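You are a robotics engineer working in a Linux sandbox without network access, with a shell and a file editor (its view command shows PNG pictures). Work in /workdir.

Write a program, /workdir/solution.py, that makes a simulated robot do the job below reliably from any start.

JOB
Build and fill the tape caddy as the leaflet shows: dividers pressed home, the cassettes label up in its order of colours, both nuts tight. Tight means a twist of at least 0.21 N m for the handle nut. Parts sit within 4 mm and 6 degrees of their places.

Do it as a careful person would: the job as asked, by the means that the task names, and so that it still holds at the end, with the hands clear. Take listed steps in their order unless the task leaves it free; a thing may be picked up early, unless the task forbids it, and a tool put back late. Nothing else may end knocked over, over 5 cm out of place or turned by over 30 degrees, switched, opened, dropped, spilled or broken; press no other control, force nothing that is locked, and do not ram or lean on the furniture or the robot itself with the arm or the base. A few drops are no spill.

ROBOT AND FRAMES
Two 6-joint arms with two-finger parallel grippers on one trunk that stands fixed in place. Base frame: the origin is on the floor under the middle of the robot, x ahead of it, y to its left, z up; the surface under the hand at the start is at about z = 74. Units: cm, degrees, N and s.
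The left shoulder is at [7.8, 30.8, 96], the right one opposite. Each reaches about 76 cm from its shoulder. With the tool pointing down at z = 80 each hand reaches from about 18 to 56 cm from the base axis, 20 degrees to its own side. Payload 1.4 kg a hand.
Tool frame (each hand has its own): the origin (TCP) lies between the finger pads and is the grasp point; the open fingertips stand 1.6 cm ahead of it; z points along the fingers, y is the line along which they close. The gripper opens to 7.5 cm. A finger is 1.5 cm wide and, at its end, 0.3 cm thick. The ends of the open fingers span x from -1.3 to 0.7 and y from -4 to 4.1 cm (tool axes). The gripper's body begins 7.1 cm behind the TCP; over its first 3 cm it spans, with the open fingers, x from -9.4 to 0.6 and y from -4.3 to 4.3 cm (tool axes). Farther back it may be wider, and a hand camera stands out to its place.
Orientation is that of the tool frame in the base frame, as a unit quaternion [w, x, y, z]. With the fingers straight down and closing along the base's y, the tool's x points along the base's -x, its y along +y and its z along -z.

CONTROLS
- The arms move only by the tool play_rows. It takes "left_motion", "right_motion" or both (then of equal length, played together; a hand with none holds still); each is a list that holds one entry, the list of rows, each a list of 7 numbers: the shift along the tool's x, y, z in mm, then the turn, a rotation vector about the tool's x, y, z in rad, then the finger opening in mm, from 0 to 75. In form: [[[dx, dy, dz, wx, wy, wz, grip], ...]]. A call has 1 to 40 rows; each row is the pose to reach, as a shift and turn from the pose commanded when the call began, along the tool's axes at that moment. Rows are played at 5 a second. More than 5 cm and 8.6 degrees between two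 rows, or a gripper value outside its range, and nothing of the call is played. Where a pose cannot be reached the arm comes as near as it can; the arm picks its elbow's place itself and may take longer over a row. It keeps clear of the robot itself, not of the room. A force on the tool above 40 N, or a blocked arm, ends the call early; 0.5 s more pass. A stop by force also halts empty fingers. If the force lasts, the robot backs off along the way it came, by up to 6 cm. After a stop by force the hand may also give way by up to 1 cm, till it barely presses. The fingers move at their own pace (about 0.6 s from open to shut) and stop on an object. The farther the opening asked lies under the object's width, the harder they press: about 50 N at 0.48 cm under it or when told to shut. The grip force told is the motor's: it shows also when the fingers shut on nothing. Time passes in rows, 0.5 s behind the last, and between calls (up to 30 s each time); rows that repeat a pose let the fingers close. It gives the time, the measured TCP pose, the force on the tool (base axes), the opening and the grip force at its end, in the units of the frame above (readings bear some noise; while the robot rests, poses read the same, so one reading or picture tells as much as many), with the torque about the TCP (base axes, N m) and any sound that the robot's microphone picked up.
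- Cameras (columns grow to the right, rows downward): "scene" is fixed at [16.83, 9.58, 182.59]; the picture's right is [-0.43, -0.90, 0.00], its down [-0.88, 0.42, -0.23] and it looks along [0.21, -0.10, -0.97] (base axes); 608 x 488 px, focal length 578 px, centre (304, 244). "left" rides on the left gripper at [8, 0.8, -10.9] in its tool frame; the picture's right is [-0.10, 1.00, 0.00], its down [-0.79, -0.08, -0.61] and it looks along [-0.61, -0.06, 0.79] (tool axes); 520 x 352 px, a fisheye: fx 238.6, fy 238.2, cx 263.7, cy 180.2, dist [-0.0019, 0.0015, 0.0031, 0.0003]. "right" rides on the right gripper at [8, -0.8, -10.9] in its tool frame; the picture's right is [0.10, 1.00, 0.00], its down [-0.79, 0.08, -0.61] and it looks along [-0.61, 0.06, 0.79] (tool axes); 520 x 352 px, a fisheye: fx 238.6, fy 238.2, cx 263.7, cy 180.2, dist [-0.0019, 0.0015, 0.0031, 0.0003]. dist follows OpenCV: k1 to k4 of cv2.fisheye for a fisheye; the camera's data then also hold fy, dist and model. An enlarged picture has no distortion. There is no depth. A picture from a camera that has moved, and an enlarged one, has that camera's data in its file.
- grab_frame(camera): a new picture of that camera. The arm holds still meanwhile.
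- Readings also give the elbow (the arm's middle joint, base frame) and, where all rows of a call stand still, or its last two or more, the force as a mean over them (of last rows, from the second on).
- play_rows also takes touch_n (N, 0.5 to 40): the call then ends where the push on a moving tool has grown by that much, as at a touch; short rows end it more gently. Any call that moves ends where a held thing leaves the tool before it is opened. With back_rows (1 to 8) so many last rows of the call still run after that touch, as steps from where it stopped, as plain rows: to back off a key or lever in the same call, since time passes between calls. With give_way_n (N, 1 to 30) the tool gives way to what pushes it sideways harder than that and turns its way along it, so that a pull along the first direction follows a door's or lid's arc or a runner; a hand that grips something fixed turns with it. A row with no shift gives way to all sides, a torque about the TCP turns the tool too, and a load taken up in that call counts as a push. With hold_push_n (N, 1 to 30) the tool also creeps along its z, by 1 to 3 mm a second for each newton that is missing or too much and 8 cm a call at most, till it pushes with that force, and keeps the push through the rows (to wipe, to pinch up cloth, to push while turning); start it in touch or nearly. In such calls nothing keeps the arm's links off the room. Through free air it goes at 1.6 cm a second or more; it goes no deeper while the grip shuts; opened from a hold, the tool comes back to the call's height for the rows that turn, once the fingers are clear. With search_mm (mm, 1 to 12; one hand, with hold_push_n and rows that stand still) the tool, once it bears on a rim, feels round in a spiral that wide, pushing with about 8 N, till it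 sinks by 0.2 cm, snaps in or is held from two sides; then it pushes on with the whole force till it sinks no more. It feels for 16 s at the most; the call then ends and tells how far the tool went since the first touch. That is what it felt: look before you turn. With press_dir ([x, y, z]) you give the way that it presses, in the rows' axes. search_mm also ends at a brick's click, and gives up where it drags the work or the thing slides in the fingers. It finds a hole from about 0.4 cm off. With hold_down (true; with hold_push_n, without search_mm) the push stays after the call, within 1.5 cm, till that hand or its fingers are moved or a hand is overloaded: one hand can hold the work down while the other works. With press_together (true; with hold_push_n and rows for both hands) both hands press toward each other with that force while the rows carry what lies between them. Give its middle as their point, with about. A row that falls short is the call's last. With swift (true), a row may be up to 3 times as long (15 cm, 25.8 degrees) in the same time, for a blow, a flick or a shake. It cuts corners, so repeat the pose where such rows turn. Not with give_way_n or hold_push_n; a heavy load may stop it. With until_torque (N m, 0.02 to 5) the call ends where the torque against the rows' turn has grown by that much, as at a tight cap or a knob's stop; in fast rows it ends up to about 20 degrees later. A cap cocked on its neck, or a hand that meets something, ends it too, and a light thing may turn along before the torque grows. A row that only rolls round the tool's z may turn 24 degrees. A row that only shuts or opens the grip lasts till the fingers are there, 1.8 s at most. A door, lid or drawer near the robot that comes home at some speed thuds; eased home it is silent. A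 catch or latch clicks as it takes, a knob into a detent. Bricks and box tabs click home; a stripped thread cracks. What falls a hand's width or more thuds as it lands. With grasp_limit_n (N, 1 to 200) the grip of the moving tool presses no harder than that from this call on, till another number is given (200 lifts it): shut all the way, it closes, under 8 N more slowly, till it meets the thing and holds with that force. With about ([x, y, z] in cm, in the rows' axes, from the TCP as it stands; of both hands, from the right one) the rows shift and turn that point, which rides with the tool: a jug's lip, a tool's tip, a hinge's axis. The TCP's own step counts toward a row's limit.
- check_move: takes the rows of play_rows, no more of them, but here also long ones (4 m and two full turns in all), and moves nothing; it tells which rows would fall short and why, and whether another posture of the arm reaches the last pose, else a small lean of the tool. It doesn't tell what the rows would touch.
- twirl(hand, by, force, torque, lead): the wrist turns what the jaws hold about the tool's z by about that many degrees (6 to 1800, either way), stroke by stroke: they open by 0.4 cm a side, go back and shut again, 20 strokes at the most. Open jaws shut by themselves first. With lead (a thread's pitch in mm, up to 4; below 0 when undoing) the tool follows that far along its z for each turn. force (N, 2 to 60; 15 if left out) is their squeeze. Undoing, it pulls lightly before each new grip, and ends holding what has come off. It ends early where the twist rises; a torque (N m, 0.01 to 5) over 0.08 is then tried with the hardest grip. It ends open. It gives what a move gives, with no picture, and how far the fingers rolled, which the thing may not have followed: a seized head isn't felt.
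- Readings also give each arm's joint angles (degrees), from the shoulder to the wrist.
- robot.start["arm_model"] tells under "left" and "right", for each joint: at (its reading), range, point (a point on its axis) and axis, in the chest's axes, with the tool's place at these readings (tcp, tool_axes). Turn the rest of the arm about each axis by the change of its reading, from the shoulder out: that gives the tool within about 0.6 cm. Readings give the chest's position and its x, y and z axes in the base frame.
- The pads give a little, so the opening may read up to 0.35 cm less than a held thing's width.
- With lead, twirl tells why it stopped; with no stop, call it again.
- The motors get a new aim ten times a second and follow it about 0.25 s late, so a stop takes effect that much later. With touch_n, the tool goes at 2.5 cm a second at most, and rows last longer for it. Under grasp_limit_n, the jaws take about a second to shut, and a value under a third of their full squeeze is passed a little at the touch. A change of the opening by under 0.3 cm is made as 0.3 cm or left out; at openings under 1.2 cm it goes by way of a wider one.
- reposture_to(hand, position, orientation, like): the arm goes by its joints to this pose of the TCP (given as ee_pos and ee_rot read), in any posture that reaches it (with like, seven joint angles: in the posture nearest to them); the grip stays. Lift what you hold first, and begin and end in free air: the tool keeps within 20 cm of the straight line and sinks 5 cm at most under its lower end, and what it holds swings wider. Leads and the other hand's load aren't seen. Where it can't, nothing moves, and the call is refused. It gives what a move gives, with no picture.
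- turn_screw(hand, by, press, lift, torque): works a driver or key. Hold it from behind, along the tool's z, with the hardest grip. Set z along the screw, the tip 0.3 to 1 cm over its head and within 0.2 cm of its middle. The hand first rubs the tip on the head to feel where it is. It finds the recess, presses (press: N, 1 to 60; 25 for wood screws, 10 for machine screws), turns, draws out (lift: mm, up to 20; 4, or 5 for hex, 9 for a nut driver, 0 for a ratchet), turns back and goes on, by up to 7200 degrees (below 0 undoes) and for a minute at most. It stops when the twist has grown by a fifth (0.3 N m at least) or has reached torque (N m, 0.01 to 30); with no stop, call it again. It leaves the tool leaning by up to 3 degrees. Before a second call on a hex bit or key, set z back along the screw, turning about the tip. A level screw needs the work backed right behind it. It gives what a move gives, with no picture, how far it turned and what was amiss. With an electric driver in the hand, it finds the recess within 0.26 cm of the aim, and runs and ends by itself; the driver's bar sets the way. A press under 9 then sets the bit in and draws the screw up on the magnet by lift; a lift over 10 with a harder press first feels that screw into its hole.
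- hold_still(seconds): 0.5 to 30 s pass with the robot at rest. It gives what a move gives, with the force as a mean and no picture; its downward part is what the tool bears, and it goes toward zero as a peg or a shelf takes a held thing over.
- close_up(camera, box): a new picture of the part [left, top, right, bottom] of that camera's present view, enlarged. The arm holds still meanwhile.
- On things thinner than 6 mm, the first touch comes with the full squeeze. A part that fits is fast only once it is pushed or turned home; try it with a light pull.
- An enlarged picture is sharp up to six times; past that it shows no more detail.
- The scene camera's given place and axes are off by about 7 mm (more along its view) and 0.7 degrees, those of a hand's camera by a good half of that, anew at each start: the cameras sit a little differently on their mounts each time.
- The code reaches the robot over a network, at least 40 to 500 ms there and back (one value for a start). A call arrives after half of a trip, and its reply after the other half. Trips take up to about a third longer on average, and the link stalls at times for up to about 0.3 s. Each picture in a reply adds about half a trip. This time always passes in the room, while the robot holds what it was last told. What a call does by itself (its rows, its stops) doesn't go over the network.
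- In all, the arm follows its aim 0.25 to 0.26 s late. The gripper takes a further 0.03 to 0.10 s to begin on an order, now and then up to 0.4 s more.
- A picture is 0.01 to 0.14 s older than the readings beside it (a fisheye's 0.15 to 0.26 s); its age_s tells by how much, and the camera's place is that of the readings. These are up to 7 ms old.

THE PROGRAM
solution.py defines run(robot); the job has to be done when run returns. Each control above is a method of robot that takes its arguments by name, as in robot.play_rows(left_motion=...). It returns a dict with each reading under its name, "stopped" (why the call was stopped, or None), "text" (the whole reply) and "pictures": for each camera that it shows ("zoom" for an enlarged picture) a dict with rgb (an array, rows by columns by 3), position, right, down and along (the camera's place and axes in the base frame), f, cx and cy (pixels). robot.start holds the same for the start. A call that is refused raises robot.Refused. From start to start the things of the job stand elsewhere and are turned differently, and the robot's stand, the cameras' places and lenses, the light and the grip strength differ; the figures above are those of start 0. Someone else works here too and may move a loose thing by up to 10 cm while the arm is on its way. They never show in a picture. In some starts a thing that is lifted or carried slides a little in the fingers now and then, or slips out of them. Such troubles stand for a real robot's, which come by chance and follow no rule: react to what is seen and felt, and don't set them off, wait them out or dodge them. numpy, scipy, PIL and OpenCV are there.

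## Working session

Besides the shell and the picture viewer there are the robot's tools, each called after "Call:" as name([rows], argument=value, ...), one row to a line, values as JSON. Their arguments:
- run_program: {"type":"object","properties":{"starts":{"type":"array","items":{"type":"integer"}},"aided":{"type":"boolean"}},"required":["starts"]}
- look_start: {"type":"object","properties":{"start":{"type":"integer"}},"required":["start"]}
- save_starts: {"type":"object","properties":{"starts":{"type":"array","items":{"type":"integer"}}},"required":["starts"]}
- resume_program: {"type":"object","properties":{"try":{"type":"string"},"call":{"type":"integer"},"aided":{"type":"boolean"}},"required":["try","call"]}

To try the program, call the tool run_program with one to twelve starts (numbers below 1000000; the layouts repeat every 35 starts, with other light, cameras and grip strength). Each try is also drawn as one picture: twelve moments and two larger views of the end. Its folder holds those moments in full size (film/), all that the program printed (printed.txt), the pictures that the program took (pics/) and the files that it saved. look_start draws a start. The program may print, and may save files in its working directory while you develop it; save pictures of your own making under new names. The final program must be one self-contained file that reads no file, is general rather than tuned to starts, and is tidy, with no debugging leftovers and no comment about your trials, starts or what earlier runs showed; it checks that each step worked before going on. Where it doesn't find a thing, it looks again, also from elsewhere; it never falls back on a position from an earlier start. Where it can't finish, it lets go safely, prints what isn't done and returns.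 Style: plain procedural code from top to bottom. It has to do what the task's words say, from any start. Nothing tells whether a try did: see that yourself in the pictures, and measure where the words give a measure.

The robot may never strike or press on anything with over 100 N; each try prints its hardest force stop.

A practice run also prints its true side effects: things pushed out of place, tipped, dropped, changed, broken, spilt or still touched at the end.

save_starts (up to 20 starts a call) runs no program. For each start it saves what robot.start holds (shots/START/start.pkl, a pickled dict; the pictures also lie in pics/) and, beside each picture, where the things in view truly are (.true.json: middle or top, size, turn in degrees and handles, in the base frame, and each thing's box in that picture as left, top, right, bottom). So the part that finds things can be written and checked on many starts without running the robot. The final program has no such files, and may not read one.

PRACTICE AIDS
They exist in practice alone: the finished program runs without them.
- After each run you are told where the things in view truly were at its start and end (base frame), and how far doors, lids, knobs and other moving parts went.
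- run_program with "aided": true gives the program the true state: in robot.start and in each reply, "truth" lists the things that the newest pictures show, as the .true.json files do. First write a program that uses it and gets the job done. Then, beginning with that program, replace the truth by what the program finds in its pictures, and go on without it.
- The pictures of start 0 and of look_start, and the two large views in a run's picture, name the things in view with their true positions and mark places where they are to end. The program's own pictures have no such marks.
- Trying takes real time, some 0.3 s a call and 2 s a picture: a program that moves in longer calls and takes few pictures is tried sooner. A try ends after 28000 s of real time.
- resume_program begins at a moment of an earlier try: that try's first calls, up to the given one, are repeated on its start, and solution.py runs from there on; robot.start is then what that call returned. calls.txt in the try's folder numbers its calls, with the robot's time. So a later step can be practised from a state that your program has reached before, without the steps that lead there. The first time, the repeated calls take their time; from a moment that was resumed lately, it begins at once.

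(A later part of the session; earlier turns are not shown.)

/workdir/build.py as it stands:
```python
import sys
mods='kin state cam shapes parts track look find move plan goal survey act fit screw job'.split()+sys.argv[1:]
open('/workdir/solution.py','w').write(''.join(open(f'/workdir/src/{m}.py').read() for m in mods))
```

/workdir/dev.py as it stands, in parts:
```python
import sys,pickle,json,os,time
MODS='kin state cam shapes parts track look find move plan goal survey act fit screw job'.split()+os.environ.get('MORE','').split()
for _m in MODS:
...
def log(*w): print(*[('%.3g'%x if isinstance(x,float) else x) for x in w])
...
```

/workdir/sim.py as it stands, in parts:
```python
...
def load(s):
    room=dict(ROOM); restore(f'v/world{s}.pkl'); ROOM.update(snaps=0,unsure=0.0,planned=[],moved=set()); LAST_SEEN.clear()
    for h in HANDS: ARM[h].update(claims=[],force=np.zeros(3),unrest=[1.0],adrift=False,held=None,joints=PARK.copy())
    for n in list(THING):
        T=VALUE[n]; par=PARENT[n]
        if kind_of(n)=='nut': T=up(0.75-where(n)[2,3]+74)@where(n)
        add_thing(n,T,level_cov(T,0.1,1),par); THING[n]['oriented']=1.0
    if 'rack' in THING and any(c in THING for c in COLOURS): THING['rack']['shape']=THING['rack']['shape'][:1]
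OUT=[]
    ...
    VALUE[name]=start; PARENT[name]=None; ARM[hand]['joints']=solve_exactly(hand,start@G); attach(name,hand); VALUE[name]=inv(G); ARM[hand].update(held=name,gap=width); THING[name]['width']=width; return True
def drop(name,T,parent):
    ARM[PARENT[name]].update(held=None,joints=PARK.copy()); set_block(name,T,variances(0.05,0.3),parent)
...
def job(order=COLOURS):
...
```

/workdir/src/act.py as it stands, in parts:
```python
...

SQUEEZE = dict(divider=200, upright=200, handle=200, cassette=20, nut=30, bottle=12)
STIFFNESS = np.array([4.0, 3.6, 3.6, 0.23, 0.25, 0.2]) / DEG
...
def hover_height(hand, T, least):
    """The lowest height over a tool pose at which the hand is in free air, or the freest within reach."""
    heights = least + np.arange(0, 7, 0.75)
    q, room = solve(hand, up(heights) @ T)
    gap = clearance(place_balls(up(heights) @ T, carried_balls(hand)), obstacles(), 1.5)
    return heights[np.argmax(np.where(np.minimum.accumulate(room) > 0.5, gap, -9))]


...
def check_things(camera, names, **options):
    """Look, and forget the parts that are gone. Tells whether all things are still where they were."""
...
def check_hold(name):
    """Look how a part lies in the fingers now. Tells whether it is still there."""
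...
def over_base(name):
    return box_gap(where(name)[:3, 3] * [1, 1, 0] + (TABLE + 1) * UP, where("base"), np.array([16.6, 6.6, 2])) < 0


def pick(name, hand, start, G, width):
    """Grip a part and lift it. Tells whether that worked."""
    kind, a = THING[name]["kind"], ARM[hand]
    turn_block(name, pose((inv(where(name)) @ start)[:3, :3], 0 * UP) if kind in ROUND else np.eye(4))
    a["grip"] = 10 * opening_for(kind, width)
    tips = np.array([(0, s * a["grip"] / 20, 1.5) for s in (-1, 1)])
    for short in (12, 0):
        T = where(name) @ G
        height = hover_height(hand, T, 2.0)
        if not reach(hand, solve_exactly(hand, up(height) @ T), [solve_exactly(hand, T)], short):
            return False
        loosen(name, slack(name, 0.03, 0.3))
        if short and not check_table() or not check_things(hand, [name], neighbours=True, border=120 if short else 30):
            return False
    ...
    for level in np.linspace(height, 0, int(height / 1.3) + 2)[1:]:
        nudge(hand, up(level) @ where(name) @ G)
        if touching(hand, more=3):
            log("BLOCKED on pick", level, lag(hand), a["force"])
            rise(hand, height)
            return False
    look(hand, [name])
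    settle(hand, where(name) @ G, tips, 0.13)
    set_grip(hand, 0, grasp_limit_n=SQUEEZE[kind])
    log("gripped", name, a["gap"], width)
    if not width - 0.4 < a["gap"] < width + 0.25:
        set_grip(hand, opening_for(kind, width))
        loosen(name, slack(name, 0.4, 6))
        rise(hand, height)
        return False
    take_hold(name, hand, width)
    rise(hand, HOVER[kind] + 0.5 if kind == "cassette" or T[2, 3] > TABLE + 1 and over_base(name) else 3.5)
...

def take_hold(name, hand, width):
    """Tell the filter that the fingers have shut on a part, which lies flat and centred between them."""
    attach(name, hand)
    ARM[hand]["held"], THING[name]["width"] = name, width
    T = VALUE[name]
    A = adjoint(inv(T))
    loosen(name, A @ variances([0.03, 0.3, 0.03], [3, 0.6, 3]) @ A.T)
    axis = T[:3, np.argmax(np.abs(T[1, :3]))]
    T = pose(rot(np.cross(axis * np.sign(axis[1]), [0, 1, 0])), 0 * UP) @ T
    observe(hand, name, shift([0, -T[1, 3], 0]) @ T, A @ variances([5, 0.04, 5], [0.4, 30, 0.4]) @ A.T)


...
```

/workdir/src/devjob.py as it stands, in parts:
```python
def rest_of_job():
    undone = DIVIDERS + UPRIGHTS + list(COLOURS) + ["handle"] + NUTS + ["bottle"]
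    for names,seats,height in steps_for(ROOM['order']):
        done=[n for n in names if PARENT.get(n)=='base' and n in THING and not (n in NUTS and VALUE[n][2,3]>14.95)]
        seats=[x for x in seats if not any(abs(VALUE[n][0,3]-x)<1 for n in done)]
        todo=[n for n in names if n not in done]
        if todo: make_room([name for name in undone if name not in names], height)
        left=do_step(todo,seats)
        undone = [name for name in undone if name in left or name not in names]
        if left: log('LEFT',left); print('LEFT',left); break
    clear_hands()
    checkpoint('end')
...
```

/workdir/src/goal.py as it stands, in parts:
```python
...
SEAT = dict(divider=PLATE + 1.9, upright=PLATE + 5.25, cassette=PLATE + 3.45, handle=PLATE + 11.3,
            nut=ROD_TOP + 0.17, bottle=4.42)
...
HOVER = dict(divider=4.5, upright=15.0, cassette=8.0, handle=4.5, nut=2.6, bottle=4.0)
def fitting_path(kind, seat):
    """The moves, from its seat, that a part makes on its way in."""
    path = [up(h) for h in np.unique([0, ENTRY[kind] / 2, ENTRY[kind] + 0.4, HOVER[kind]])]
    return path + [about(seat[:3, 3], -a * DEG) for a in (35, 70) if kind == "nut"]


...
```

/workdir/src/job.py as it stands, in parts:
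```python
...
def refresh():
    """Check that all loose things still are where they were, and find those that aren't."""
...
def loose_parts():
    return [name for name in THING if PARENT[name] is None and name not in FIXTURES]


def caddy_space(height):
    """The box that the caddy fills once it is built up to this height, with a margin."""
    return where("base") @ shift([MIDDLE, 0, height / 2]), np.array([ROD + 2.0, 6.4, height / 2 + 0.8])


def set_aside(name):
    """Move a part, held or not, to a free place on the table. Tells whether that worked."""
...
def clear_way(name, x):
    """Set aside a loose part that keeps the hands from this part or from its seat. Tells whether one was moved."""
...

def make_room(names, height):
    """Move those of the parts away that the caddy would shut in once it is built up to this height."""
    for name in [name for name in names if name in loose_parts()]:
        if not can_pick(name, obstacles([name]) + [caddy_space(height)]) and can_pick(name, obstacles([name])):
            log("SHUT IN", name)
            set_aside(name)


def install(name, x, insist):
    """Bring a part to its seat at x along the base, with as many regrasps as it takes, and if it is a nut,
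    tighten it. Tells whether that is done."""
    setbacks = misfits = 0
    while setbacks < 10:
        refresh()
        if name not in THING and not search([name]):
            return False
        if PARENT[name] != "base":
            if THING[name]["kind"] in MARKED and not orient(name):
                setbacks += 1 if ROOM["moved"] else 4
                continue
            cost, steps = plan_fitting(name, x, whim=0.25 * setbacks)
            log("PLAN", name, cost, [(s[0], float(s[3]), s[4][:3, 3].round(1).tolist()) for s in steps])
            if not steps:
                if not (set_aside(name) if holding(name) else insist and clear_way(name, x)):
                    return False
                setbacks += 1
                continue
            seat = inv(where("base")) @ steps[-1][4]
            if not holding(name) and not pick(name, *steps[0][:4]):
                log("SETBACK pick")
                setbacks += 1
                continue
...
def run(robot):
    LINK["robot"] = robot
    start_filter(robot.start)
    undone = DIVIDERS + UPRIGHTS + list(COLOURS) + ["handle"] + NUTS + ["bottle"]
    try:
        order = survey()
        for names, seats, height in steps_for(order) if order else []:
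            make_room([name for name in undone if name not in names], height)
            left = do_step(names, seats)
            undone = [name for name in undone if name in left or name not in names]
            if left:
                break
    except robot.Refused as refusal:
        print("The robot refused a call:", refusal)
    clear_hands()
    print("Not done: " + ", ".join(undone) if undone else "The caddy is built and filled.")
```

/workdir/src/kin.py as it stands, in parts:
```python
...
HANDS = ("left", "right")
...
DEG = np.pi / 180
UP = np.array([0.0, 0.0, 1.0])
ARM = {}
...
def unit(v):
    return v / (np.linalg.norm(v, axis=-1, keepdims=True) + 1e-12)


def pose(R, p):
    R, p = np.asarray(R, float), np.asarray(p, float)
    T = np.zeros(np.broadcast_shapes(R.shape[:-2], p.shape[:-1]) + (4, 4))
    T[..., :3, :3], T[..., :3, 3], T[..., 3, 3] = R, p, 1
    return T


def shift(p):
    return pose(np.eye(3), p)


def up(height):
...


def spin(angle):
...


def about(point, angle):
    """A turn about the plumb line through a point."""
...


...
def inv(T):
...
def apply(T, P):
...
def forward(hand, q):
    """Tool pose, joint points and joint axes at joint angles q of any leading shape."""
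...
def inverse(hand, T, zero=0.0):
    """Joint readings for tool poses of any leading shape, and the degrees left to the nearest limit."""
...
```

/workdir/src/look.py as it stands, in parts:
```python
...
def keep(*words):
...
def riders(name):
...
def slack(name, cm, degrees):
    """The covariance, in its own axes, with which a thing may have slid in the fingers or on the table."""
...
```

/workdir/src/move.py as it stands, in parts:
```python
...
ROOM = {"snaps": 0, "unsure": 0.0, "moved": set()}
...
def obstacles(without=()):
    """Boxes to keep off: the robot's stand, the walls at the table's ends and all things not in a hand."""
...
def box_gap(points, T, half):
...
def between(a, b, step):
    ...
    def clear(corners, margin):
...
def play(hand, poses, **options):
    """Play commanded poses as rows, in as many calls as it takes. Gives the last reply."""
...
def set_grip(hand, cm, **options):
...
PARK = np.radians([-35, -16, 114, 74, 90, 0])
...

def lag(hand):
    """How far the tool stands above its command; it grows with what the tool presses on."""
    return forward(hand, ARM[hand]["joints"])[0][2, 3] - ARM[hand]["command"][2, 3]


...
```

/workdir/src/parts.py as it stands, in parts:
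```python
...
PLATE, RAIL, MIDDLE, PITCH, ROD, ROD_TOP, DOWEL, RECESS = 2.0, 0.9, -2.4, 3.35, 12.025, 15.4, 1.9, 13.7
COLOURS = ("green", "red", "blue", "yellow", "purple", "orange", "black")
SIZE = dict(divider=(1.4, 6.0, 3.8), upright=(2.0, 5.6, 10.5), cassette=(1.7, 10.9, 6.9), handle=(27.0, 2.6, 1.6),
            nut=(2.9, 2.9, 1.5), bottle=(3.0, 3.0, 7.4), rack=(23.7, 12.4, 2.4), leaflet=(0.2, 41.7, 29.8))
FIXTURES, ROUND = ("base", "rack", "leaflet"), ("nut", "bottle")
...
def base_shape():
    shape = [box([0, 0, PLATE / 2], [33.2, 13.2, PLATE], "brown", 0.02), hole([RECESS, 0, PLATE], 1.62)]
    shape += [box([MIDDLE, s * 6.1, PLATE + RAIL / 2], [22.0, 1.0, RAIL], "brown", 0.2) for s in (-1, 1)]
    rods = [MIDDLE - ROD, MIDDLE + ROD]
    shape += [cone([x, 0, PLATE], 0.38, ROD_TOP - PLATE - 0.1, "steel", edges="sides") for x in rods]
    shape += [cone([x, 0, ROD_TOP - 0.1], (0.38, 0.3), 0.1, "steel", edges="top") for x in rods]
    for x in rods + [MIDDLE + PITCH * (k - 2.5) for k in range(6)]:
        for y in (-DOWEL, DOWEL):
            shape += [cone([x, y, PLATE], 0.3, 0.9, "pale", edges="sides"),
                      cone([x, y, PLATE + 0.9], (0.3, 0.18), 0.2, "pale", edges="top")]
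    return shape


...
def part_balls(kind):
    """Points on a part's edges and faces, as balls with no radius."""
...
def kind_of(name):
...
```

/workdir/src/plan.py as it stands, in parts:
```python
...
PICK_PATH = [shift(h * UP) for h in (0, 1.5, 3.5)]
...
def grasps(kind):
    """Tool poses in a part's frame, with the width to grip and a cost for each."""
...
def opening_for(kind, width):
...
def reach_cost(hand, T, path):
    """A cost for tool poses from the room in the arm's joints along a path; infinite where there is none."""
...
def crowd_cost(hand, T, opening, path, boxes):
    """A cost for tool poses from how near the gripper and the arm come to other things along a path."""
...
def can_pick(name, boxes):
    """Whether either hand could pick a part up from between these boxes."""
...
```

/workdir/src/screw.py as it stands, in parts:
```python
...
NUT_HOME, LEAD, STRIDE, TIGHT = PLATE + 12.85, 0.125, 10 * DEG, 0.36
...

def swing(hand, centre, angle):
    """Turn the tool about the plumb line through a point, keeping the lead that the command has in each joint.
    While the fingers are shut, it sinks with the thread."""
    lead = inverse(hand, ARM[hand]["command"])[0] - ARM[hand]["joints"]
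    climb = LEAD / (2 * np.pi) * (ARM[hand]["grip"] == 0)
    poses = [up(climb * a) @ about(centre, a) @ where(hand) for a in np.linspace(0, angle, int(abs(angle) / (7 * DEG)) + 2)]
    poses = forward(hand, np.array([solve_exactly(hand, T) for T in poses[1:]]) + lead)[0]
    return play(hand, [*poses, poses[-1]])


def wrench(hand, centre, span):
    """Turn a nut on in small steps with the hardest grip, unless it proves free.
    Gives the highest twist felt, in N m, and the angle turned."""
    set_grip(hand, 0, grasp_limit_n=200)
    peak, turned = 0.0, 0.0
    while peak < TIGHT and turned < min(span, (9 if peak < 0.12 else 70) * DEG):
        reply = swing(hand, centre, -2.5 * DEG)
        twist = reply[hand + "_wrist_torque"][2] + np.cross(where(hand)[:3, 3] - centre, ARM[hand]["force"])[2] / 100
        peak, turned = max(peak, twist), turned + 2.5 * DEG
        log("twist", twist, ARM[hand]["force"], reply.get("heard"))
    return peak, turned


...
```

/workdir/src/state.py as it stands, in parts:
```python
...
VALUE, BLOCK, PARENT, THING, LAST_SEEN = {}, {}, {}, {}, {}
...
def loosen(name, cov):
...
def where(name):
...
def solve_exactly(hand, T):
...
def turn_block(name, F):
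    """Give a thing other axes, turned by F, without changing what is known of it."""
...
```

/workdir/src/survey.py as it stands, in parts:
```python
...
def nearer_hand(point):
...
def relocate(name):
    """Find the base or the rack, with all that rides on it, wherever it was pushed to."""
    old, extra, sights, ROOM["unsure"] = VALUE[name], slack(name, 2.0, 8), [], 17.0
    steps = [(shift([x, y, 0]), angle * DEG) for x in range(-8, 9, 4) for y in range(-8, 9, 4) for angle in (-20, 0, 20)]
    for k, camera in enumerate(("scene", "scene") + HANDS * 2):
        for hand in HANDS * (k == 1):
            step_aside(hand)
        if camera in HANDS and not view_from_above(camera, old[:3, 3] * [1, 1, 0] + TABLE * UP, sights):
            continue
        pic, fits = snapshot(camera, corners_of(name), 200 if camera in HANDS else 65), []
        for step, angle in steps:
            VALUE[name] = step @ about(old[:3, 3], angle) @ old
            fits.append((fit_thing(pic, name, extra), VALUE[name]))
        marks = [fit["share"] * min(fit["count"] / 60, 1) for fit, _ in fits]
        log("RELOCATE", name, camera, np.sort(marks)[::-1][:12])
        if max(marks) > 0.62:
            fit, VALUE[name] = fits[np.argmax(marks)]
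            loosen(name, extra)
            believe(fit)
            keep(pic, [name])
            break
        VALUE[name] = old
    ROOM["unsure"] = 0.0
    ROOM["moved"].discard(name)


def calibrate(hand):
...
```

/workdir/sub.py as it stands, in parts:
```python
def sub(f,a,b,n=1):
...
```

View /workdir/v/a.png

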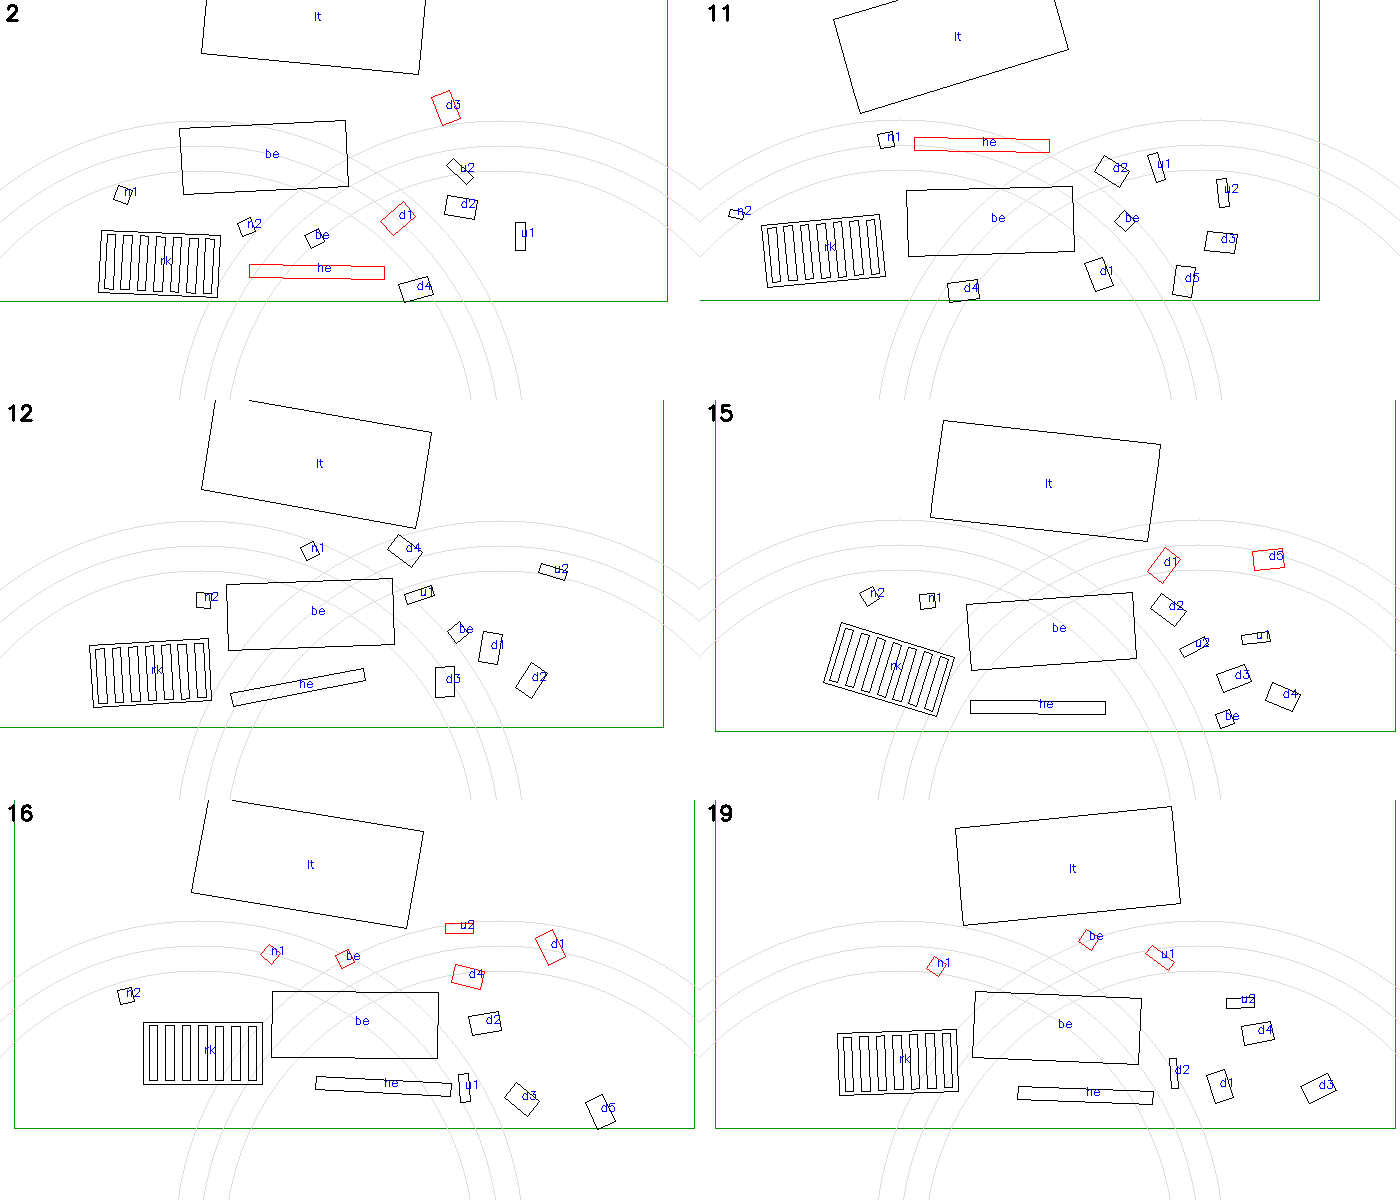

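```bash
cd /workdir && export OMP_NUM_THREADS=1 OPENBLAS_NUM_THREADS=1 && cat > t71.py <<'E'
__name__='x'; exec(open('sim.py').read())
if sys.argv[1]=='a':
  for s in range(20):
    load(s); P=apply(where('base'),[(MIDDLE+k*ROD,0,0) for k in(-1,1)]); print(s,P[:,:2].round().tolist(),[ARM[h]['foot'].round(1)[:2].tolist() for h in HANDS],'handle',where('handle')[:2,3].round() if 'handle' in THING else None)
for x,y in [(56,0),(58,0),(60,0),(62,0)] if sys.argv[1]=='a' else [(54,10),(57,10),(60,10),(57,-10),(40,0)]:
    load(1)
    for n in list(THING):
        if n not in ('base','rack','leaflet')+COLOURS and box_gap(where(n)[:3,3],shift([x,y,75]),np.array([8,18,3.]))<3: 
            if n=='handle': VALUE[n]=shift([30-where(n)[0,3],-25,0])@VALUE[n]
            else: del THING[n]
    VALUE['leaflet']=shift([8,0,0])@VALUE['leaflet']
    VALUE['base']=shift([x-where('base')[0,3],y-where('base')[1,3],0])@VALUE['base']; OUT.clear(); job(); print(x,y,' '.join(OUT),flush=True)
E
(python t71.py a > v/a.txt &  python t71.py b > v/b.txt; wait); cat v/a.txt v/b.txt | cut -c1-700
```

```text
0 [[45.0, 13.0], [45.0, -11.0]] [[6.0, 30.0], [6.0, -30.0]] handle [33. -6.]
1 [[56.0, 9.0], [57.0, -15.0]] [[6.0, 30.0], [6.0, -30.0]] handle [41. -9.]
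2 [[63.0, 32.0], [64.0, 8.0]] [[6.0, 30.0], [6.0, -30.0]] handle [41.  7.]
3 [[50.0, 13.0], [50.0, -11.0]] [[6.0, 30.0], [6.0, -30.0]] handle [35.  0.]
4 [[47.0, 12.0], [60.0, -8.0]] [[6.0, 30.0], [6.0, -30.0]] handle [38. -1.]
5 [[54.0, 14.0], [55.0, -10.0]] [[6.0, 30.0], [6.0, -30.0]] handle [43.  0.]
6 [[48.0, 13.0], [49.0, -11.0]] [[6.0, 30.0], [6.0, -30.0]] handle [37. -9.]
7 [[49.0, 17.0], [48.0, -7.0]] [[6.0, 30.0], [6.0, -30.0]] handle [35.  2.]
8 [[53.0, -20.0], [58.0, 3.0]] [[6.0, 30.0], [6.0, -30.0]] handle [41. -4.]
9 [[47.0, 14.0], [46.0, -10.0]] [[6.0, 30.0], [6.0, -30.0]] handle [31. -0.]
10 [[51.0, 19.0], [57.0, -4.0]] [[6.0, 30.0], [6.0, -30.0]] handle [32.  5.]
11 [[50.0, 26.0], [51.0, 2.0]] [[6.0, 30.0], [6.0, -30.0]] handle [66. 14.]
12 [[52.0, 22.0], [53.0, -2.0]] [[6.0, 30.0], [6.0, -30.0]] handle [38. 10.]
13 [[50.0, 13.0], [50.0, -11.0]] [[6.0, 30.0], [6.0, -30.0]] handle [34.  2.]
14 [[48.0, -16.0], [46.0, 8.0]] [[6.0, 30.0], [6.0, -30.0]] handle [31. -5.]
15 [[48.0, 14.0], [49.0, -10.0]] [[6.0, 30.0], [6.0, -30.0]] handle [34.  2.]
16 [[50.0, 13.0], [50.0, -11.0]] [[6.0, 30.0], [6.0, -30.0]] handle [38. -7.]
17 [[50.0, 13.0], [50.0, -11.0]] [[6.0, 30.0], [6.0, -30.0]] handle [36. -7.]
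18 [[50.0, 23.0], [50.0, -1.0]] [[6.0, 30.0], [6.0, -30.0]] handle [39.  1.]
19 [[50.0, 13.0], [49.0, -11.0]] [[6.0, 30.0], [6.0, -30.0]] handle [36. -7.]
56 0 (missing ['nut 1', 'nut 2']) div4:rr5.3 div4:r2.4 div2:rrl7.2 div2:rl4.5 div2:l1.8 div3:rl5.6 div3:l2.2 div5:r4.7 div6:rr4.6 div6:r1.8 div1:rl4.5 div1:l1.9 upr2:r1.7 upr1:r1.9 gre:l2.2 red:l2.0 blu:l2.0 yel:l2.1 pur:l1.9 ora:l2.0 bla:l2.0 han:l2.3 bot:r1.7
58 0 (missing ['nut 1', 'nut 2']) div4:rr5.3 div4:r2.5 div2:rrl7.2 div2:rl4.6 div2:l1.8 div3:rl5.1 div3:l2.2 div5:rr5.2 div5:r2.5 div6:rr4.7 div6:r1.9 div1:rl4.6 div1:l2.0 upr2:r1.7 upr1:r2.0 gre:l2.2 red:l2.0 blu:l2.1 yel:l2.2 pur:l2.0 ora:l2.0 bla:l2.1 han:l2.5 bot:r1.7
60 0 (missing ['nut 1', 'nut 2']) div4:rr5.3 div4:r2.5 div2:rrl7.3 div2:rl4.6 div2:l2.0 div3:rl5.1 div3:l2.2 div5:rr5.2 div5:r2.5 div6:rr4.8 div6:r2.0 div1:rl4.7 div1:l2.1 upr2:r1.7 upr1:r2.2 gre:l2.2 red:l2.1 blu:l2.1 yel:l2.2 pur:l2.0 ora:l2.0 bla:l2.1 han:inf **FAILED handle** han:inf **FAILED handle** han:inf **FAILED handle** **LEFT ['handle']** bot:r1.7
62 0 (missing ['nut 1', 'nut 2']) div4:rl5.1 div4:l2.4 div2:rrl7.4 div2:rl4.7 div2:l2.0 div5:rr5.2 div5:r2.5 div3:rl5.1 div3:l2.2 div6:rr4.8 div6:r2.1 div1:rl4.8 div1:l2.2 upr2:r1.8 upr1:r2.4 gre:l2.2 red:l2.1 blu:l2.2 yel:l2.2 pur:l2.0 ora:l2.1 bla:l2.4 han:inf **FAILED handle** han:inf **FAILED handle** han:inf **FAILED handle** **LEFT ['handle']** bot:r1.8
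54 10 (missing ['nut 1', 'nut 2']) div4:inf **FAILED divider 4** div3:rll6.6 div3:ll4.1 div3:l1.6 div2:inf **FAILED divider 2** div5:r4.9 div6:rl4.5 div6:l1.7 div1:inf **FAILED divider 1** div2:rrl7.0 div2:rl4.2 div2:l1.6 div1:rl4.3 div1:l1.7 div4:inf <aside orange []> <aside orange []> <aside orange [('left', 1.7, [42.0, 46.5, 77.4])]> div4:inf <aside blue []> <aside blue []> <aside blue [('left', 1.7, [57.0, 46.5, 77.4])]> div4:rl6.6 div4:l3.6 upr2:r1.8 upr1:rl3.7 upr1:l1.6 gre:l2.2 red:l1.9 blu:l1.7 yel:l2.0 pur:l1.7 ora:l1.7 bla:l2.0 han:l2.1 bot:r1.6
57 10 (missing ['nut 1', 'nut 2']) div4:rl6.5 div4:l3.9 div2:rrl7.0 div2:rl4.3 div2:l1.7 div3:rl5.1 div3:l2.2 div5:rr5.2 div5:r2.5 div6:rl4.6 div6:l1.8 div1:rl4.4 div1:l1.7 upr2:r1.8 upr1:rl3.7 upr1:l1.6 gre:l2.2 red:l2.0 blu:l2.0 yel:l2.0 pur:l1.8 ora:l1.8 bla:l2.0 han:l2.4 bot:r1.7
60 10 (missing ['nut 1', 'nut 2']) div4:inf **FAILED divider 4** div3:rl5.1 div3:l2.2 div2:inf **FAILED divider 2** div5:rr5.2 div5:r2.5 div6:rl4.7 div6:l1.9 div1:inf **FAILED divider 1** div2:rrl7.4 div2:rl4.5 div2:l1.8 div1:rl4.4 div1:l1.9 div4:inf <aside orange []> <aside orange []> <aside orange [('left', 1.7, [42.0, 46.5, 77.4])]> div4:rl5.7 div4:l2.9 upr2:r1.9 upr1:rl3.7 upr1:l1.8 gre:l2.2 red:l2.0 blu:l1.8 yel:l2.1 pur:l1.8 ora:l1.9 bla:l2.0 han:inf **FAILED handle** han:inf **FAILED handle** han:inf **FAILED handle** **LEFT ['handle']** bot:r1.7
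57 -10 (missing ['divider 4', 'upright 2', 'nut 1', 'nut 2']) div2:rl4.8 div2:l2.0 div3:rl5.2 div3:l2.2 div5:r4.9 div6:rr4.5 div6:r1.7 div1:rr4.3 div1:r1.7 upr1:r1.7 gre:l2.0 red:l2.2 blu:l2.2 yel:l2.3 pur:l2.2 ora:r2.1 bla:lr4.0 bla:r2.1 han:l2.6 bot:r1.5
40 0 (missing ['nut 1', 'nut 2']) div4:rr7.5 div4:r5.0 div3:rrr6.6 div3:rr4.2 div3:r1.5 div1:rr4.2 div1:r1.6 div2:rrr7.0 div2:rr4.4 div2:r1.7 div6:rr4.3 div6:r1.5 div5:rr4.5 div5:r1.7 upr2:r1.6 upr1:r1.8 gre:l2.0 red:l1.9 blu:l1.9 yel:l1.9 pur:l1.6 ora:l1.8 bla:l2.0 han:r1.8 bot:r1.4
```

```bash
cd /workdir && grep -n "SIZE" src/{find,track,look,survey,state}.py; sed -n 1,60p src/kin.py; cat src/state.py
```

```text
src/find.py:134:    return [pose(R, UP * (TABLE + np.abs(R[2]) @ SIZE[kind] / 2)) for R in turns]
src/look.py:193:        P = apply(T, [[(dx, s * y + dy, side * SIZE[kind][2] / 2) for dx in (-0.1, 0, 0.1) for dy in (-0.1, 0, 0.1)]
"""Builds and fills the tape caddy.

One Kalman filter holds the arms' calibration and the pose of every part. Pictures are matched against
solid models of the parts, a planner finds grasps and regrasps, and each step is checked and retried.
Units: cm, radians unless named otherwise, N.
"""
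from functools import lru_cache

import cv2
import numpy as np
from scipy.optimize import linear_sum_assignment
from scipy.spatial import ConvexHull
from scipy.spatial.transform import Rotation

HANDS = ("left", "right")
TABLE = 74.0
DEG = np.pi / 180
UP = np.array([0.0, 0.0, 1.0])
ARM = {}
RANDOM = np.random.default_rng(0)


# ---------------------------------------------------------------- poses and arm kinematics

def rot(v):
    return cv2.Rodrigues(np.asarray(v, float).reshape(3, 1))[0]


def rotvec(R):
    return Rotation.from_matrix(R).as_rotvec()


def unit(v):
    return v / (np.linalg.norm(v, axis=-1, keepdims=True) + 1e-12)


def pose(R, p):
    R, p = np.asarray(R, float), np.asarray(p, float)
    T = np.zeros(np.broadcast_shapes(R.shape[:-2], p.shape[:-1]) + (4, 4))
    T[..., :3, :3], T[..., :3, 3], T[..., 3, 3] = R, p, 1
    return T


def shift(p):
    return pose(np.eye(3), p)


def up(height):
    return shift(np.multiply.outer(height, UP))


def spin(angle):
    c, s = np.cos(angle), np.sin(angle)
    return pose(np.stack([c, -s, 0 * c, s, c, 0 * c, 0 * c, 0 * c, 1 + 0 * c], -1).reshape(np.shape(c) + (3, 3)), 0 * UP)


def about(point, angle):
    """A turn about the plumb line through a point."""
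    return shift(point) @ spin(angle) @ shift(-np.asarray(point))



# ---------------------------------------------------------------- the filter: calibration and poses

VALUE, BLOCK, PARENT, THING, LAST_SEEN = {}, {}, {}, {}, {}
FILTER = {"cov": np.zeros((0, 0))}


def variances(cm, degrees):
    return np.diag(np.r_[np.broadcast_to(cm, 3), np.broadcast_to(degrees, 3) * DEG] ** 2)


def set_block(name, value, cov, parent=None):
    """Start or restart six states of the filter: a pose in its parent's frame, or one number for each joint."""
    if name not in BLOCK:
        BLOCK[name] = slice(len(FILTER["cov"]), len(FILTER["cov"]) + 6)
        FILTER["cov"] = np.pad(FILTER["cov"], (0, 6))
    own, P = BLOCK[name], FILTER["cov"]
    P[own, :] = P[:, own] = 0
    P[own, own] = cov
    VALUE[name], PARENT[name] = value, parent


def loosen(name, cov):
    FILTER["cov"][BLOCK[name], BLOCK[name]] += cov


def level_cov(T, cm, degrees, lean=0.03):
    """The uncertainty, in its own axes, of a thing that rests on a level surface."""
    A = adjoint(pose(T[:3, :3].T, 0 * UP))
    return A @ variances([cm, cm, 0.1 * lean], [lean, lean, degrees]) @ A.T


PLAY = np.array([0.08, 0.06, 0.06, 0.15, 0.12, 0.2]) * DEG


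def start_filter(start):
    load_arms(start)
    set_block("scene camera", camera_pose(start["pictures"]["scene"]), variances([0.6, 0.6, 1.0], 0.6))
    for hand in HANDS:
        a, tool = ARM[hand], read_pose(start, hand)
        a.update(mount=inv(tool) @ camera_pose(start["pictures"][hand]), lens=start["pictures"][hand], command=tool,
                 joints=inverse(hand, tool)[0], gap=start[hand + "_finger_gap"], grip=75.0, held=None,
                 adrift=False, claims=[], force=np.zeros(3), unrest=[2.0])
        set_block(hand + " foot", shift(a["foot"]), variances(0.7, [0.6, 0.9, 0.2]))
        set_block(hand + " zero", np.zeros(6), variances(np.array([0.8, 0.8, 0.8]) * DEG, 2.2))
        set_block(hand + " sag", np.array([0, 0.04, 0.02, 0.55, 0.7, 0.5]) * DEG,
                  variances(np.array([0.01, 0.05, 0.08]) * DEG, [0.3, 0.3, 0.5]))
        set_block(hand + " play", np.zeros(6), np.diag(PLAY ** 2))
        set_block(hand + " camera", a["mount"], variances(0.3, 0.35), hand)


def note_joints(hand, q):
    """Take in new joint readings. What was known of a joint's play fades as the joint moves."""
    keep = np.exp(-np.abs(q - ARM[hand]["joints"]) / (3 * DEG))
    own, P = BLOCK[hand + " play"], FILTER["cov"]
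    P[own, :] *= keep[:, None]
    P[:, own] *= keep
    P[own, own] += np.diag(PLAY ** 2 * (1 - keep ** 2))
    VALUE[hand + " play"] = VALUE[hand + " play"] * keep
    ARM[hand]["joints"] = q


def foot_error(hand):
    return VALUE[hand + " foot"] @ shift(-ARM[hand]["foot"])


def joint_error(hand, q):
    return VALUE[hand + " zero"] + VALUE[hand + " sag"] * gravity_torques(hand, q) + VALUE[hand + " play"]


def frame(name):
    """The true pose of a hand, a camera or a thing, and how it moves with the filter's states."""
    if name is None:
        return np.eye(4), np.zeros((6, len(FILTER["cov"])))
    if name not in HANDS:
        T, J = frame(PARENT[name])
        T = T @ VALUE[name]
        J[:, BLOCK[name]] += adjoint(T)
        return T, J
    q, J = ARM[name]["joints"], frame(None)[1]
    T, points, axes = forward(name, q + joint_error(name, q))
    screws = adjoint(foot_error(name)) @ np.vstack([np.cross(points, axes).T, axes.T])
    J[:, BLOCK[name + " zero"]] = J[:, BLOCK[name + " play"]] = screws
    J[:, BLOCK[name + " sag"]] = screws * gravity_torques(name, q)
    J[:, BLOCK[name + " foot"]] = adjoint(VALUE[name + " foot"])
    return foot_error(name) @ T, J


def where(name):
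    if name in HANDS:
        return frame(name)[0]
    return VALUE[name] if PARENT[name] is None else where(PARENT[name]) @ VALUE[name]


def relative(a, b):
    """The pose of b as seen from a, its rates with the filter's states and its covariance in b's axes."""
    (Ta, Ja), (Tb, Jb) = frame(a), frame(b)
    H = adjoint(inv(Tb)) @ (Jb - Ja)
    return inv(Ta) @ Tb, H, H @ FILTER["cov"] @ H.T


def update_filter(H, before, change, after):
    """A measurement has changed a relative pose by change, and its covariance from before to after."""
    gain = np.linalg.solve(before, H @ FILTER["cov"]).T
    P = FILTER["cov"] - gain @ (before - after) @ gain.T
    FILTER["cov"] = (P + P.T) / 2
    step = gain @ change
    for name, own in BLOCK.items():
        VALUE[name] = moved(VALUE[name], step[own]) if VALUE[name].ndim == 2 else VALUE[name] + step[own]


def solve(hand, T):
    """Rough joint readings that bring the true tool to the poses T, and the room left to the limits."""
    return inverse(hand, inv(foot_error(hand)) @ T, VALUE[hand + " zero"])


def solve_exactly(hand, T):
    q = inverse(hand, inv(foot_error(hand)) @ T)[0]
    return q - joint_error(hand, q - joint_error(hand, q))


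def turn_block(name, F):
    """Give a thing other axes, turned by F, without changing what is known of it."""
    A, own, P = adjoint(inv(F)), BLOCK[name], FILTER["cov"]
    VALUE[name] = VALUE[name] @ F
    P[own, :] = A @ P[own, :]
    P[:, own] = P[:, own] @ A.T


def tie(name, to, noise):
    """Make a new thing's error follow that of the frame it was found from, but for the noise."""
    _, H, cov = relative(to, name)
    P, gain = FILTER["cov"], np.zeros(H.T.shape)
    gain[BLOCK[name]] = np.linalg.solve(cov + noise, H @ P).T[BLOCK[name]]
    A = np.eye(len(P)) - gain @ H
    FILTER["cov"] = A @ P @ A.T + gain @ noise @ gain.T


def attach(name, parent):
    """From now on a thing rides with this hand or thing (None: it stays where it is)."""
    T, H, cov = relative(parent, name)
    own, P = BLOCK[name], FILTER["cov"]
    cross = H @ P
    P[own, :], P[:, own] = cross, cross.T
    P[own, own] = cov
    VALUE[name], PARENT[name] = T, parent


def observe(a, b, T, noise):
    """Tell the filter that b lies at T as seen from a, with this covariance in b's axes."""
    T0, H, cov = relative(a, b)
    gain = cov @ np.linalg.inv(cov + noise)
    update_filter(H, cov, gain @ offset(T0, T), cov - gain @ cov)
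```

```bash
cd /workdir && export OMP_NUM_THREADS=1 OPENBLAS_NUM_THREADS=1 && python - <<'E'
from sub import *
sub('parts.py','''            nut=(2.9, 2.9, 1.5), bottle=(3.0, 3.0, 7.4), rack=(23.7, 12.4, 2.4), leaflet=(0.2, 41.7, 29.8))''',
'''            nut=(2.9, 2.9, 1.5), bottle=(3.0, 3.0, 7.4), rack=(23.7, 12.4, 2.4), leaflet=(0.2, 41.7, 29.8),
            base=(33.2, 13.2, PLATE))''')
sub('parts.py','[33.2, 13.2, PLATE], "brown"','SIZE["base"], "brown"')
between('act.py','def pick(','    tips = np.array([(0, s * a["grip"]','''def grip(name, hand, G, width, opening):
    """Bring the open fingers round a thing, to the pose G in its frame, and shut them. Tells whether they hold it."""
    a = ARM[hand]
    a["grip"] = 10 * opening
''')
between('act.py','    set_grip(hand, 0, grasp_limit_n=SQUEEZE[kind])','def take_hold(','''    set_grip(hand, 0, grasp_limit_n=SQUEEZE[kind_of(name)])
    log("gripped", name, a["gap"], width)
    if width - 0.4 < a["gap"] < width + 0.25:
        return True
    set_grip(hand, opening)
    loosen(name, slack(name, 0.4, 6))
    rise(hand, height)
    return False


def pick(name, hand, start, G, width):
    """Grip a part and lift it. Tells whether that worked."""
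    kind = THING[name]["kind"]
    turn_block(name, pose((inv(where(name)) @ start)[:3, :3], 0 * UP) if kind in ROUND else np.eye(4))
    if not grip(name, hand, G, width, opening_for(kind, width)):
        return False
    take_hold(name, hand, width)
    rise(hand, HOVER[kind] + 0.5 if kind == "cassette" or over_base(name) else 3.5)
    return check_hold(name)


''')
sub('act.py','nut=30, bottle=12)','nut=30, bottle=12, base=30)')
open('src/drag.py','w').write('''

# ---------------------------------------------------------------- drawing closer what is out of reach

def gap_after(name, pull, boxes):
    """How near a thing comes to the boxes when it is drawn over the table."""
    points = apply(where(name), part_balls(kind_of(name))[:, :3])
    return min(box_gap(points + share * pull, *block).min() for block in boxes for share in (0.5, 1))


def plan_drag(name, kind, place, pull):
    """The hand, the tool pose and the width by which a thing is best drawn, holding it like a part of this kind
    at this place, or None. The fingers may lean out of level, which lets them reach farther."""
    (G, width, own), best = grasps(kind), (np.inf, None)
    for turn in range(0, 360, 30 if kind in ROUND else 360):
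        pads = place @ spin(turn * DEG) @ G @ up(1.0)
        on_rod = (width < 3) & (np.linalg.norm((pads - place)[:, :2, 3], axis=1) < 0.1)
        some = (np.abs(pads[:, 2, 1]) < 0.1) & (pads[:, 2, 2] < 0.1) & (on_rod | (name != "base"))
        pads, widths = pads[some], width[some]
        for hand, lean in [(hand, lean) for hand in HANDS for lean in (0, 9, -9, 17, -17) if some.any()]:
            R = Rotation.from_rotvec(lean * DEG * np.cross(pads[:, :3, 1], UP)).as_matrix() @ pads[:, :3, :3]
            T = pose(R, pads[:, :3, 3] + 0.022 * abs(lean) * UP) @ up(-1.0)
            cost = reach_cost(hand, T, PICK_PATH + [shift(pull)]) + own[some] + 0.02 * abs(lean) + 0.06 * T[:, 2, 3]
            for path, without in ((PICK_PATH, []), ([shift(pull), shift(pull + 3 * UP)], [name, *riders(name)])):
                ok = np.isfinite(cost)
                cost[ok] += crowd_cost(hand, T[ok], opening_for(kind, widths[ok] + 0.6), path, obstacles(without))
            if cost.min() < best[0]:
                best = (cost.min(), (hand, T[cost.argmin()], widths[cost.argmin()]))
    return best[1]


def drag(name):
    """Draw a thing a few cm toward the robot without lifting it; the base by its farther rod. Tells whether it did."""
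    kind, place, boxes = kind_of(name), where(name), obstacles([name, *riders(name)])
    way = unit((ARM[nearer_hand(place[:3, 3])]["foot"] - place[:3, 3]) * [1, name != "base", 0])
    if name == "base":
        kind, place = "upright", place @ shift([MIDDLE + np.copysign(ROD, place[0, 0]), 0, SEAT["upright"]])
    pulls = [apply(spin(angle * DEG), length * way) for length in (4.5, 3.5, 2.5) for angle in (0, 30, -30)]
    pulls = [p for p in pulls if gap_after(name, p, boxes) > min(1.5, gap_after(name, 0 * UP, boxes) - 0.1)]
    plan = pulls and plan_drag(name, kind, place, pulls[0])
    log("DRAG", name, pulls[:1], plan)
    if not plan:
        return False
    hand, T, width = plan
    opening = opening_for(kind, width + 0.6)
    bare = name == "base" and all(np.linalg.norm((where(n) - place)[:3, 3]) > 1 for n in riders(name))
    if not grip(name, hand, inv(where(name)) @ T, 0.8 if bare else width + 0.5 * abs(T[2, 1]), opening):
        return False
    before, centre = where(hand), place[:3, 3]
    follow(hand, [shift(share * pulls[0]) @ before for share in np.linspace(0.07, 1, 14)])
    relax(hand)
    VALUE[name] = shift(apply(where(hand) @ inv(before), centre) * [1, 1, 0] - centre * [1, 1, 0]) @ VALUE[name]
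    set_grip(hand, opening)
    rise(hand, hover_height(hand, where(hand), 3.0))
    if name == "base":
        relocate(name)
    else:
        loosen(name, slack(name, 0.5, 4))
        check_things(hand, [name], border=60)
    return True
''')
between('screw.py','def swing(','def wrench(','''def swing(hand, centre, angle):
    """Turn the tool about the plumb line through a point. While the fingers are shut, it sinks with the thread."""
    climb, angles = LEAD / (2 * np.pi) * (ARM[hand]["grip"] == 0), np.linspace(0, angle, int(abs(angle) / (7 * DEG)) + 2)
    return follow(hand, [up(climb * a) @ about(centre, a) @ where(hand) for a in angles[1:]])


''')
sub('move.py','def lag(hand):','''def follow(hand, poses):
    """Move the true tool through the poses, keeping the lead that the command has in each joint."""
    lead = inverse(hand, ARM[hand]["command"])[0] - ARM[hand]["joints"]
    poses = forward(hand, np.array([solve_exactly(hand, T) for T in poses]) + lead)[0]
    return play(hand, [*poses, poses[-1]])


def lag(hand):''')
between('job.py','def make_room(','def install(','''def draw_base():
    """Draw the base closer if no hand could set the handle on it where it stands."""
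    for _ in range(8):
        refresh()
        seat = where("base") @ shift([MIDDLE, 0, SEAT["handle"]])
        G, width, _ = grasps("handle")
        T = seat @ G[(width > 2) & (G[:, 2, 2] < -0.3)]
        if min(reach_cost(hand, T, fitting_path("handle", seat)).min() for hand in HANDS) < 0.3:
            break
        for name in loose_parts():
            if name in THING and gap_after("base", np.array([-4.5, 0, 0]), [(where(name), THING[name]["blocks"][0][1])]) < 1.5:
                set_aside(name)
        drag("base")


def make_room(names, height):
    """Move those of the parts away that the caddy would shut in once it is built up to this height."""
    for name in names:
        for _ in range(4):
            if name not in loose_parts() or can_pick(name, obstacles([name]) + [caddy_space(height)]):
                break
            log("SHUT IN", name)
            if can_pick(name, obstacles([name])) and set_aside(name) or not drag(name) and not ROOM["moved"]:
                break
            refresh()


''')
sub('job.py','''else insist and clear_way(name, x)):''','''else insist and (clear_way(name, x) or not PARENT[name] and drag(name))):''')
sub('job.py','''            make_room([name for name in undone if name not in names], height)
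''','''            if "handle" in undone:
                draw_base()
            make_room([name for name in undone if name not in names], height)
''')
sub('devjob.py','''        if todo: make_room(''','''        if todo and PARENT.get('handle')!='base': draw_base()
        if todo: make_room(''')
sub('survey.py','''            keep(pic, [name])
            break
        VALUE[name] = old
    ROOM["unsure"] = 0.0
    ROOM["moved"].discard(name)
''','''            keep(pic, [name])
            ROOM["unsure"] = 0.0
            ROOM["moved"].discard(name)
            return
        VALUE[name] = old
    raise LookupError("the %s is nowhere to be seen" % name)
''')
s=open('build.py').read().replace('fit screw job','fit screw drag job'); open('build.py','w').write(s)
s=open('dev.py').read().replace('fit screw job','fit screw drag job'); open('dev.py','w').write(s)
s=open('sim.py').read().replace("        make_room(","        if 'handle' in undone: draw_base()\n        make_room(").replace("def drop(","""def grip(name,hand,G,width,opening):
    ARM[hand]['joints']=solve_exactly(hand,where(name)@G); T=where(hand); OUT.append('<drag %s %s z=%.1f axis %s y %s>'%(name,hand,T[2,3],T[:3,2].round(2),T[:3,1].round(2))); return True
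def follow(hand,poses): ARM[hand]['joints']=solve_exactly(hand,poses[-1])
def rise(hand,h): ARM[hand]['joints']=PARK.copy()
relax=set_grip=relocate=check_things=lambda *a,**k:True
def drop("""); open('sim.py','w').write(s)
E
(python sim.py 2 1 4 > v/a.txt 2>&1 &  python sim.py 11 8 10 > v/b.txt 2>&1; wait); cat v/a.txt v/b.txt | cut -c1-1500
```

```text
2 [60. 15.] (missing ['divider 5', 'divider 6']) <aside nut 2 [('left', 2.9, [49.5, 18.0, 74.8])]> <drag base left z=82.0 axis [ 0.71  0.04 -0.71] y [-0.05  1.   -0.  ]> div1:rrl6.4 div1:rl3.5 div1:l1.6 div2:rl5.3 div2:l2.4 div3:inf **FAILED divider 3** div4:rl4.8 div4:l2.2 div3:inf <aside upright 2 [('right', 5.6, [40.5, -18.0, 75.0])]> div3:rrl7.0 div3:rl3.9 div3:l1.9 upr1:r1.9 upr2:rl3.9 upr2:l1.7 gre:l2.2 red:l2.0 blu:l2.0 yel:l2.0 pur:l1.8 ora:l1.8 bla:l2.0 han:inf **FAILED handle** han:inf <drag handle left z=76.2 axis [ 0.    0.26 -0.97] y [ 1.   -0.01  0.  ]> han:inf <drag handle left z=76.2 axis [ 0.  0. -1.] y [ 1.   -0.01  0.  ]> han:inf <drag handle left z=76.2 axis [ 0.  0. -1.] y [ 1.   -0.01  0.  ]> han:inf <drag handle left z=76.2 axis [ 0.  0. -1.] y [ 1.   -0.01  0.  ]> han:inf <drag handle left z=76.4 axis [-0.16  0.   -0.99] y [ 0.99 -0.01 -0.16]> han:inf **FAILED handle** han:inf **FAILED handle** **LEFT ['handle']** nut1:l2.2 [l 130/35] nut2:l2.3 [l 100/50] bot:r1.8 t 24
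1 [57. -6.] (missing ['nut 1', 'nut 2']) div4:rll7.5 div4:ll5.1 div4:l2.4 div2:rll7.5 div2:ll4.7 div2:l2.2 div3:rl5.1 div3:l2.2 div5:r4.9 div6:rr4.5 div6:r1.8 div1:rr4.4 div1:r1.8 upr2:r1.7 upr1:r1.9 gre:l2.2 red:l2.1 blu:l2.2 yel:l2.2 pur:l2.0 ora:r2.1 bla:l3.3 han:l2.8 bot:r1.6 t 12
4 [55. -0.] (missing ['divider 5', 'divider 6']) div2:rl4.7 div2:l2.0 div3:rr4.6 div3:r2.1 div4:rr5.1 div4:r2.5 div1:rr4.4 div1:r1.8 upr1:rr3.9 upr1:r1.9 upr2:r1.8 gre:l2.1 red:l2.0 blu:l2.1 yel:l2.3 pur:l2.5 ora:r2.3 bla:lr4.0 bla:r2.0 han:l2.0 nut2:l2.2 [l 200/5] nut1:lr5.2 nut1:r2.4 [r 120/55] bot:r2.1 t 16
11 [51. 12.] (missing ['divider 6']) **SHUT IN handle** div4:ll4.7 div4:l2.2 div2:rrr7.3 div2:rl3.9 div2:l1.7 div1:rl4.2 div1:l1.7 div5:rl4.2 div5:l1.7 div3:rr5.0 div3:r2.5 **SHUT IN handle** upr2:r1.7 upr1:rl3.9 upr1:l1.7 **SHUT IN handle** gre:l2.2 **SHUT IN handle** red:l1.9 **SHUT IN handle** blu:l1.9 **SHUT IN handle** yel:l1.9 **SHUT IN handle** pur:l1.6 **SHUT IN handle** ora:l1.7 **SHUT IN handle** bla:l2.0 han:inf **FAILED handle** han:inf **FAILED handle** han:inf **FAILED handle** **LEFT ['handle']** **SHUT IN handle** nut1:l2.2 [l 130/35] nut2:inf **FAILED nut 2** nut2:inf <drag nut 2 left z=76.0 axis [ 0.48 -0.12 -0.87] y [0.24 0.97 0.  ]> nut2:inf <drag nut 2 left z=76.1 axis [ 0.41 -0.1  -0.91] y [0.24 0.97 0.  ]> nut2:l3.8 [l 200/10] **SHUT IN handle** bot:r1.7 t 26
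8 [56. -6.] (missing ['divider 6']) div1:rl4.9 div1:l2.1 div5:rl5.2 div5:l2.3 div4:rl5.1 div4:l2.3 div2:rr4.2 div2:r1.7 div3:rl5.3 div3:l2.4 upr1:r1.6 upr2:r2.1 gre:l2.3 red:l2.3 blu:l2.3 yel:l2.2 pur:l1.9 ora:l1.8 bla:l2.0 han:r2.1 nut2:l2.4 [l 130/65] nut1:lr4.7 nut1:r2.1 [r 170/15] bot:rl3.5 bot:l1.9 t 15
10 [55.  5.] (missing ['divider 5', 'divider 6']) div2:rl4.3 div2:l1.7 div4:rl4.5 div4:l1.7 div3:rl4.3 div3:l1.6 div1:rlr7.6 div1:rr5.2 div1:r2.5 upr2:r1.7 upr1:r1.9 gre:ll4.2 gre:l1.9 red:l2.0 blu:l2.0 yel:l2.1 pur:l1.8 ora:l2.1 bla:lr4.0 bla:r2.1 han:l2.0 nut2:l2.0 [l 200/5] nut1:l2.4 [r 120/55] bot:r1.8 t 18
```

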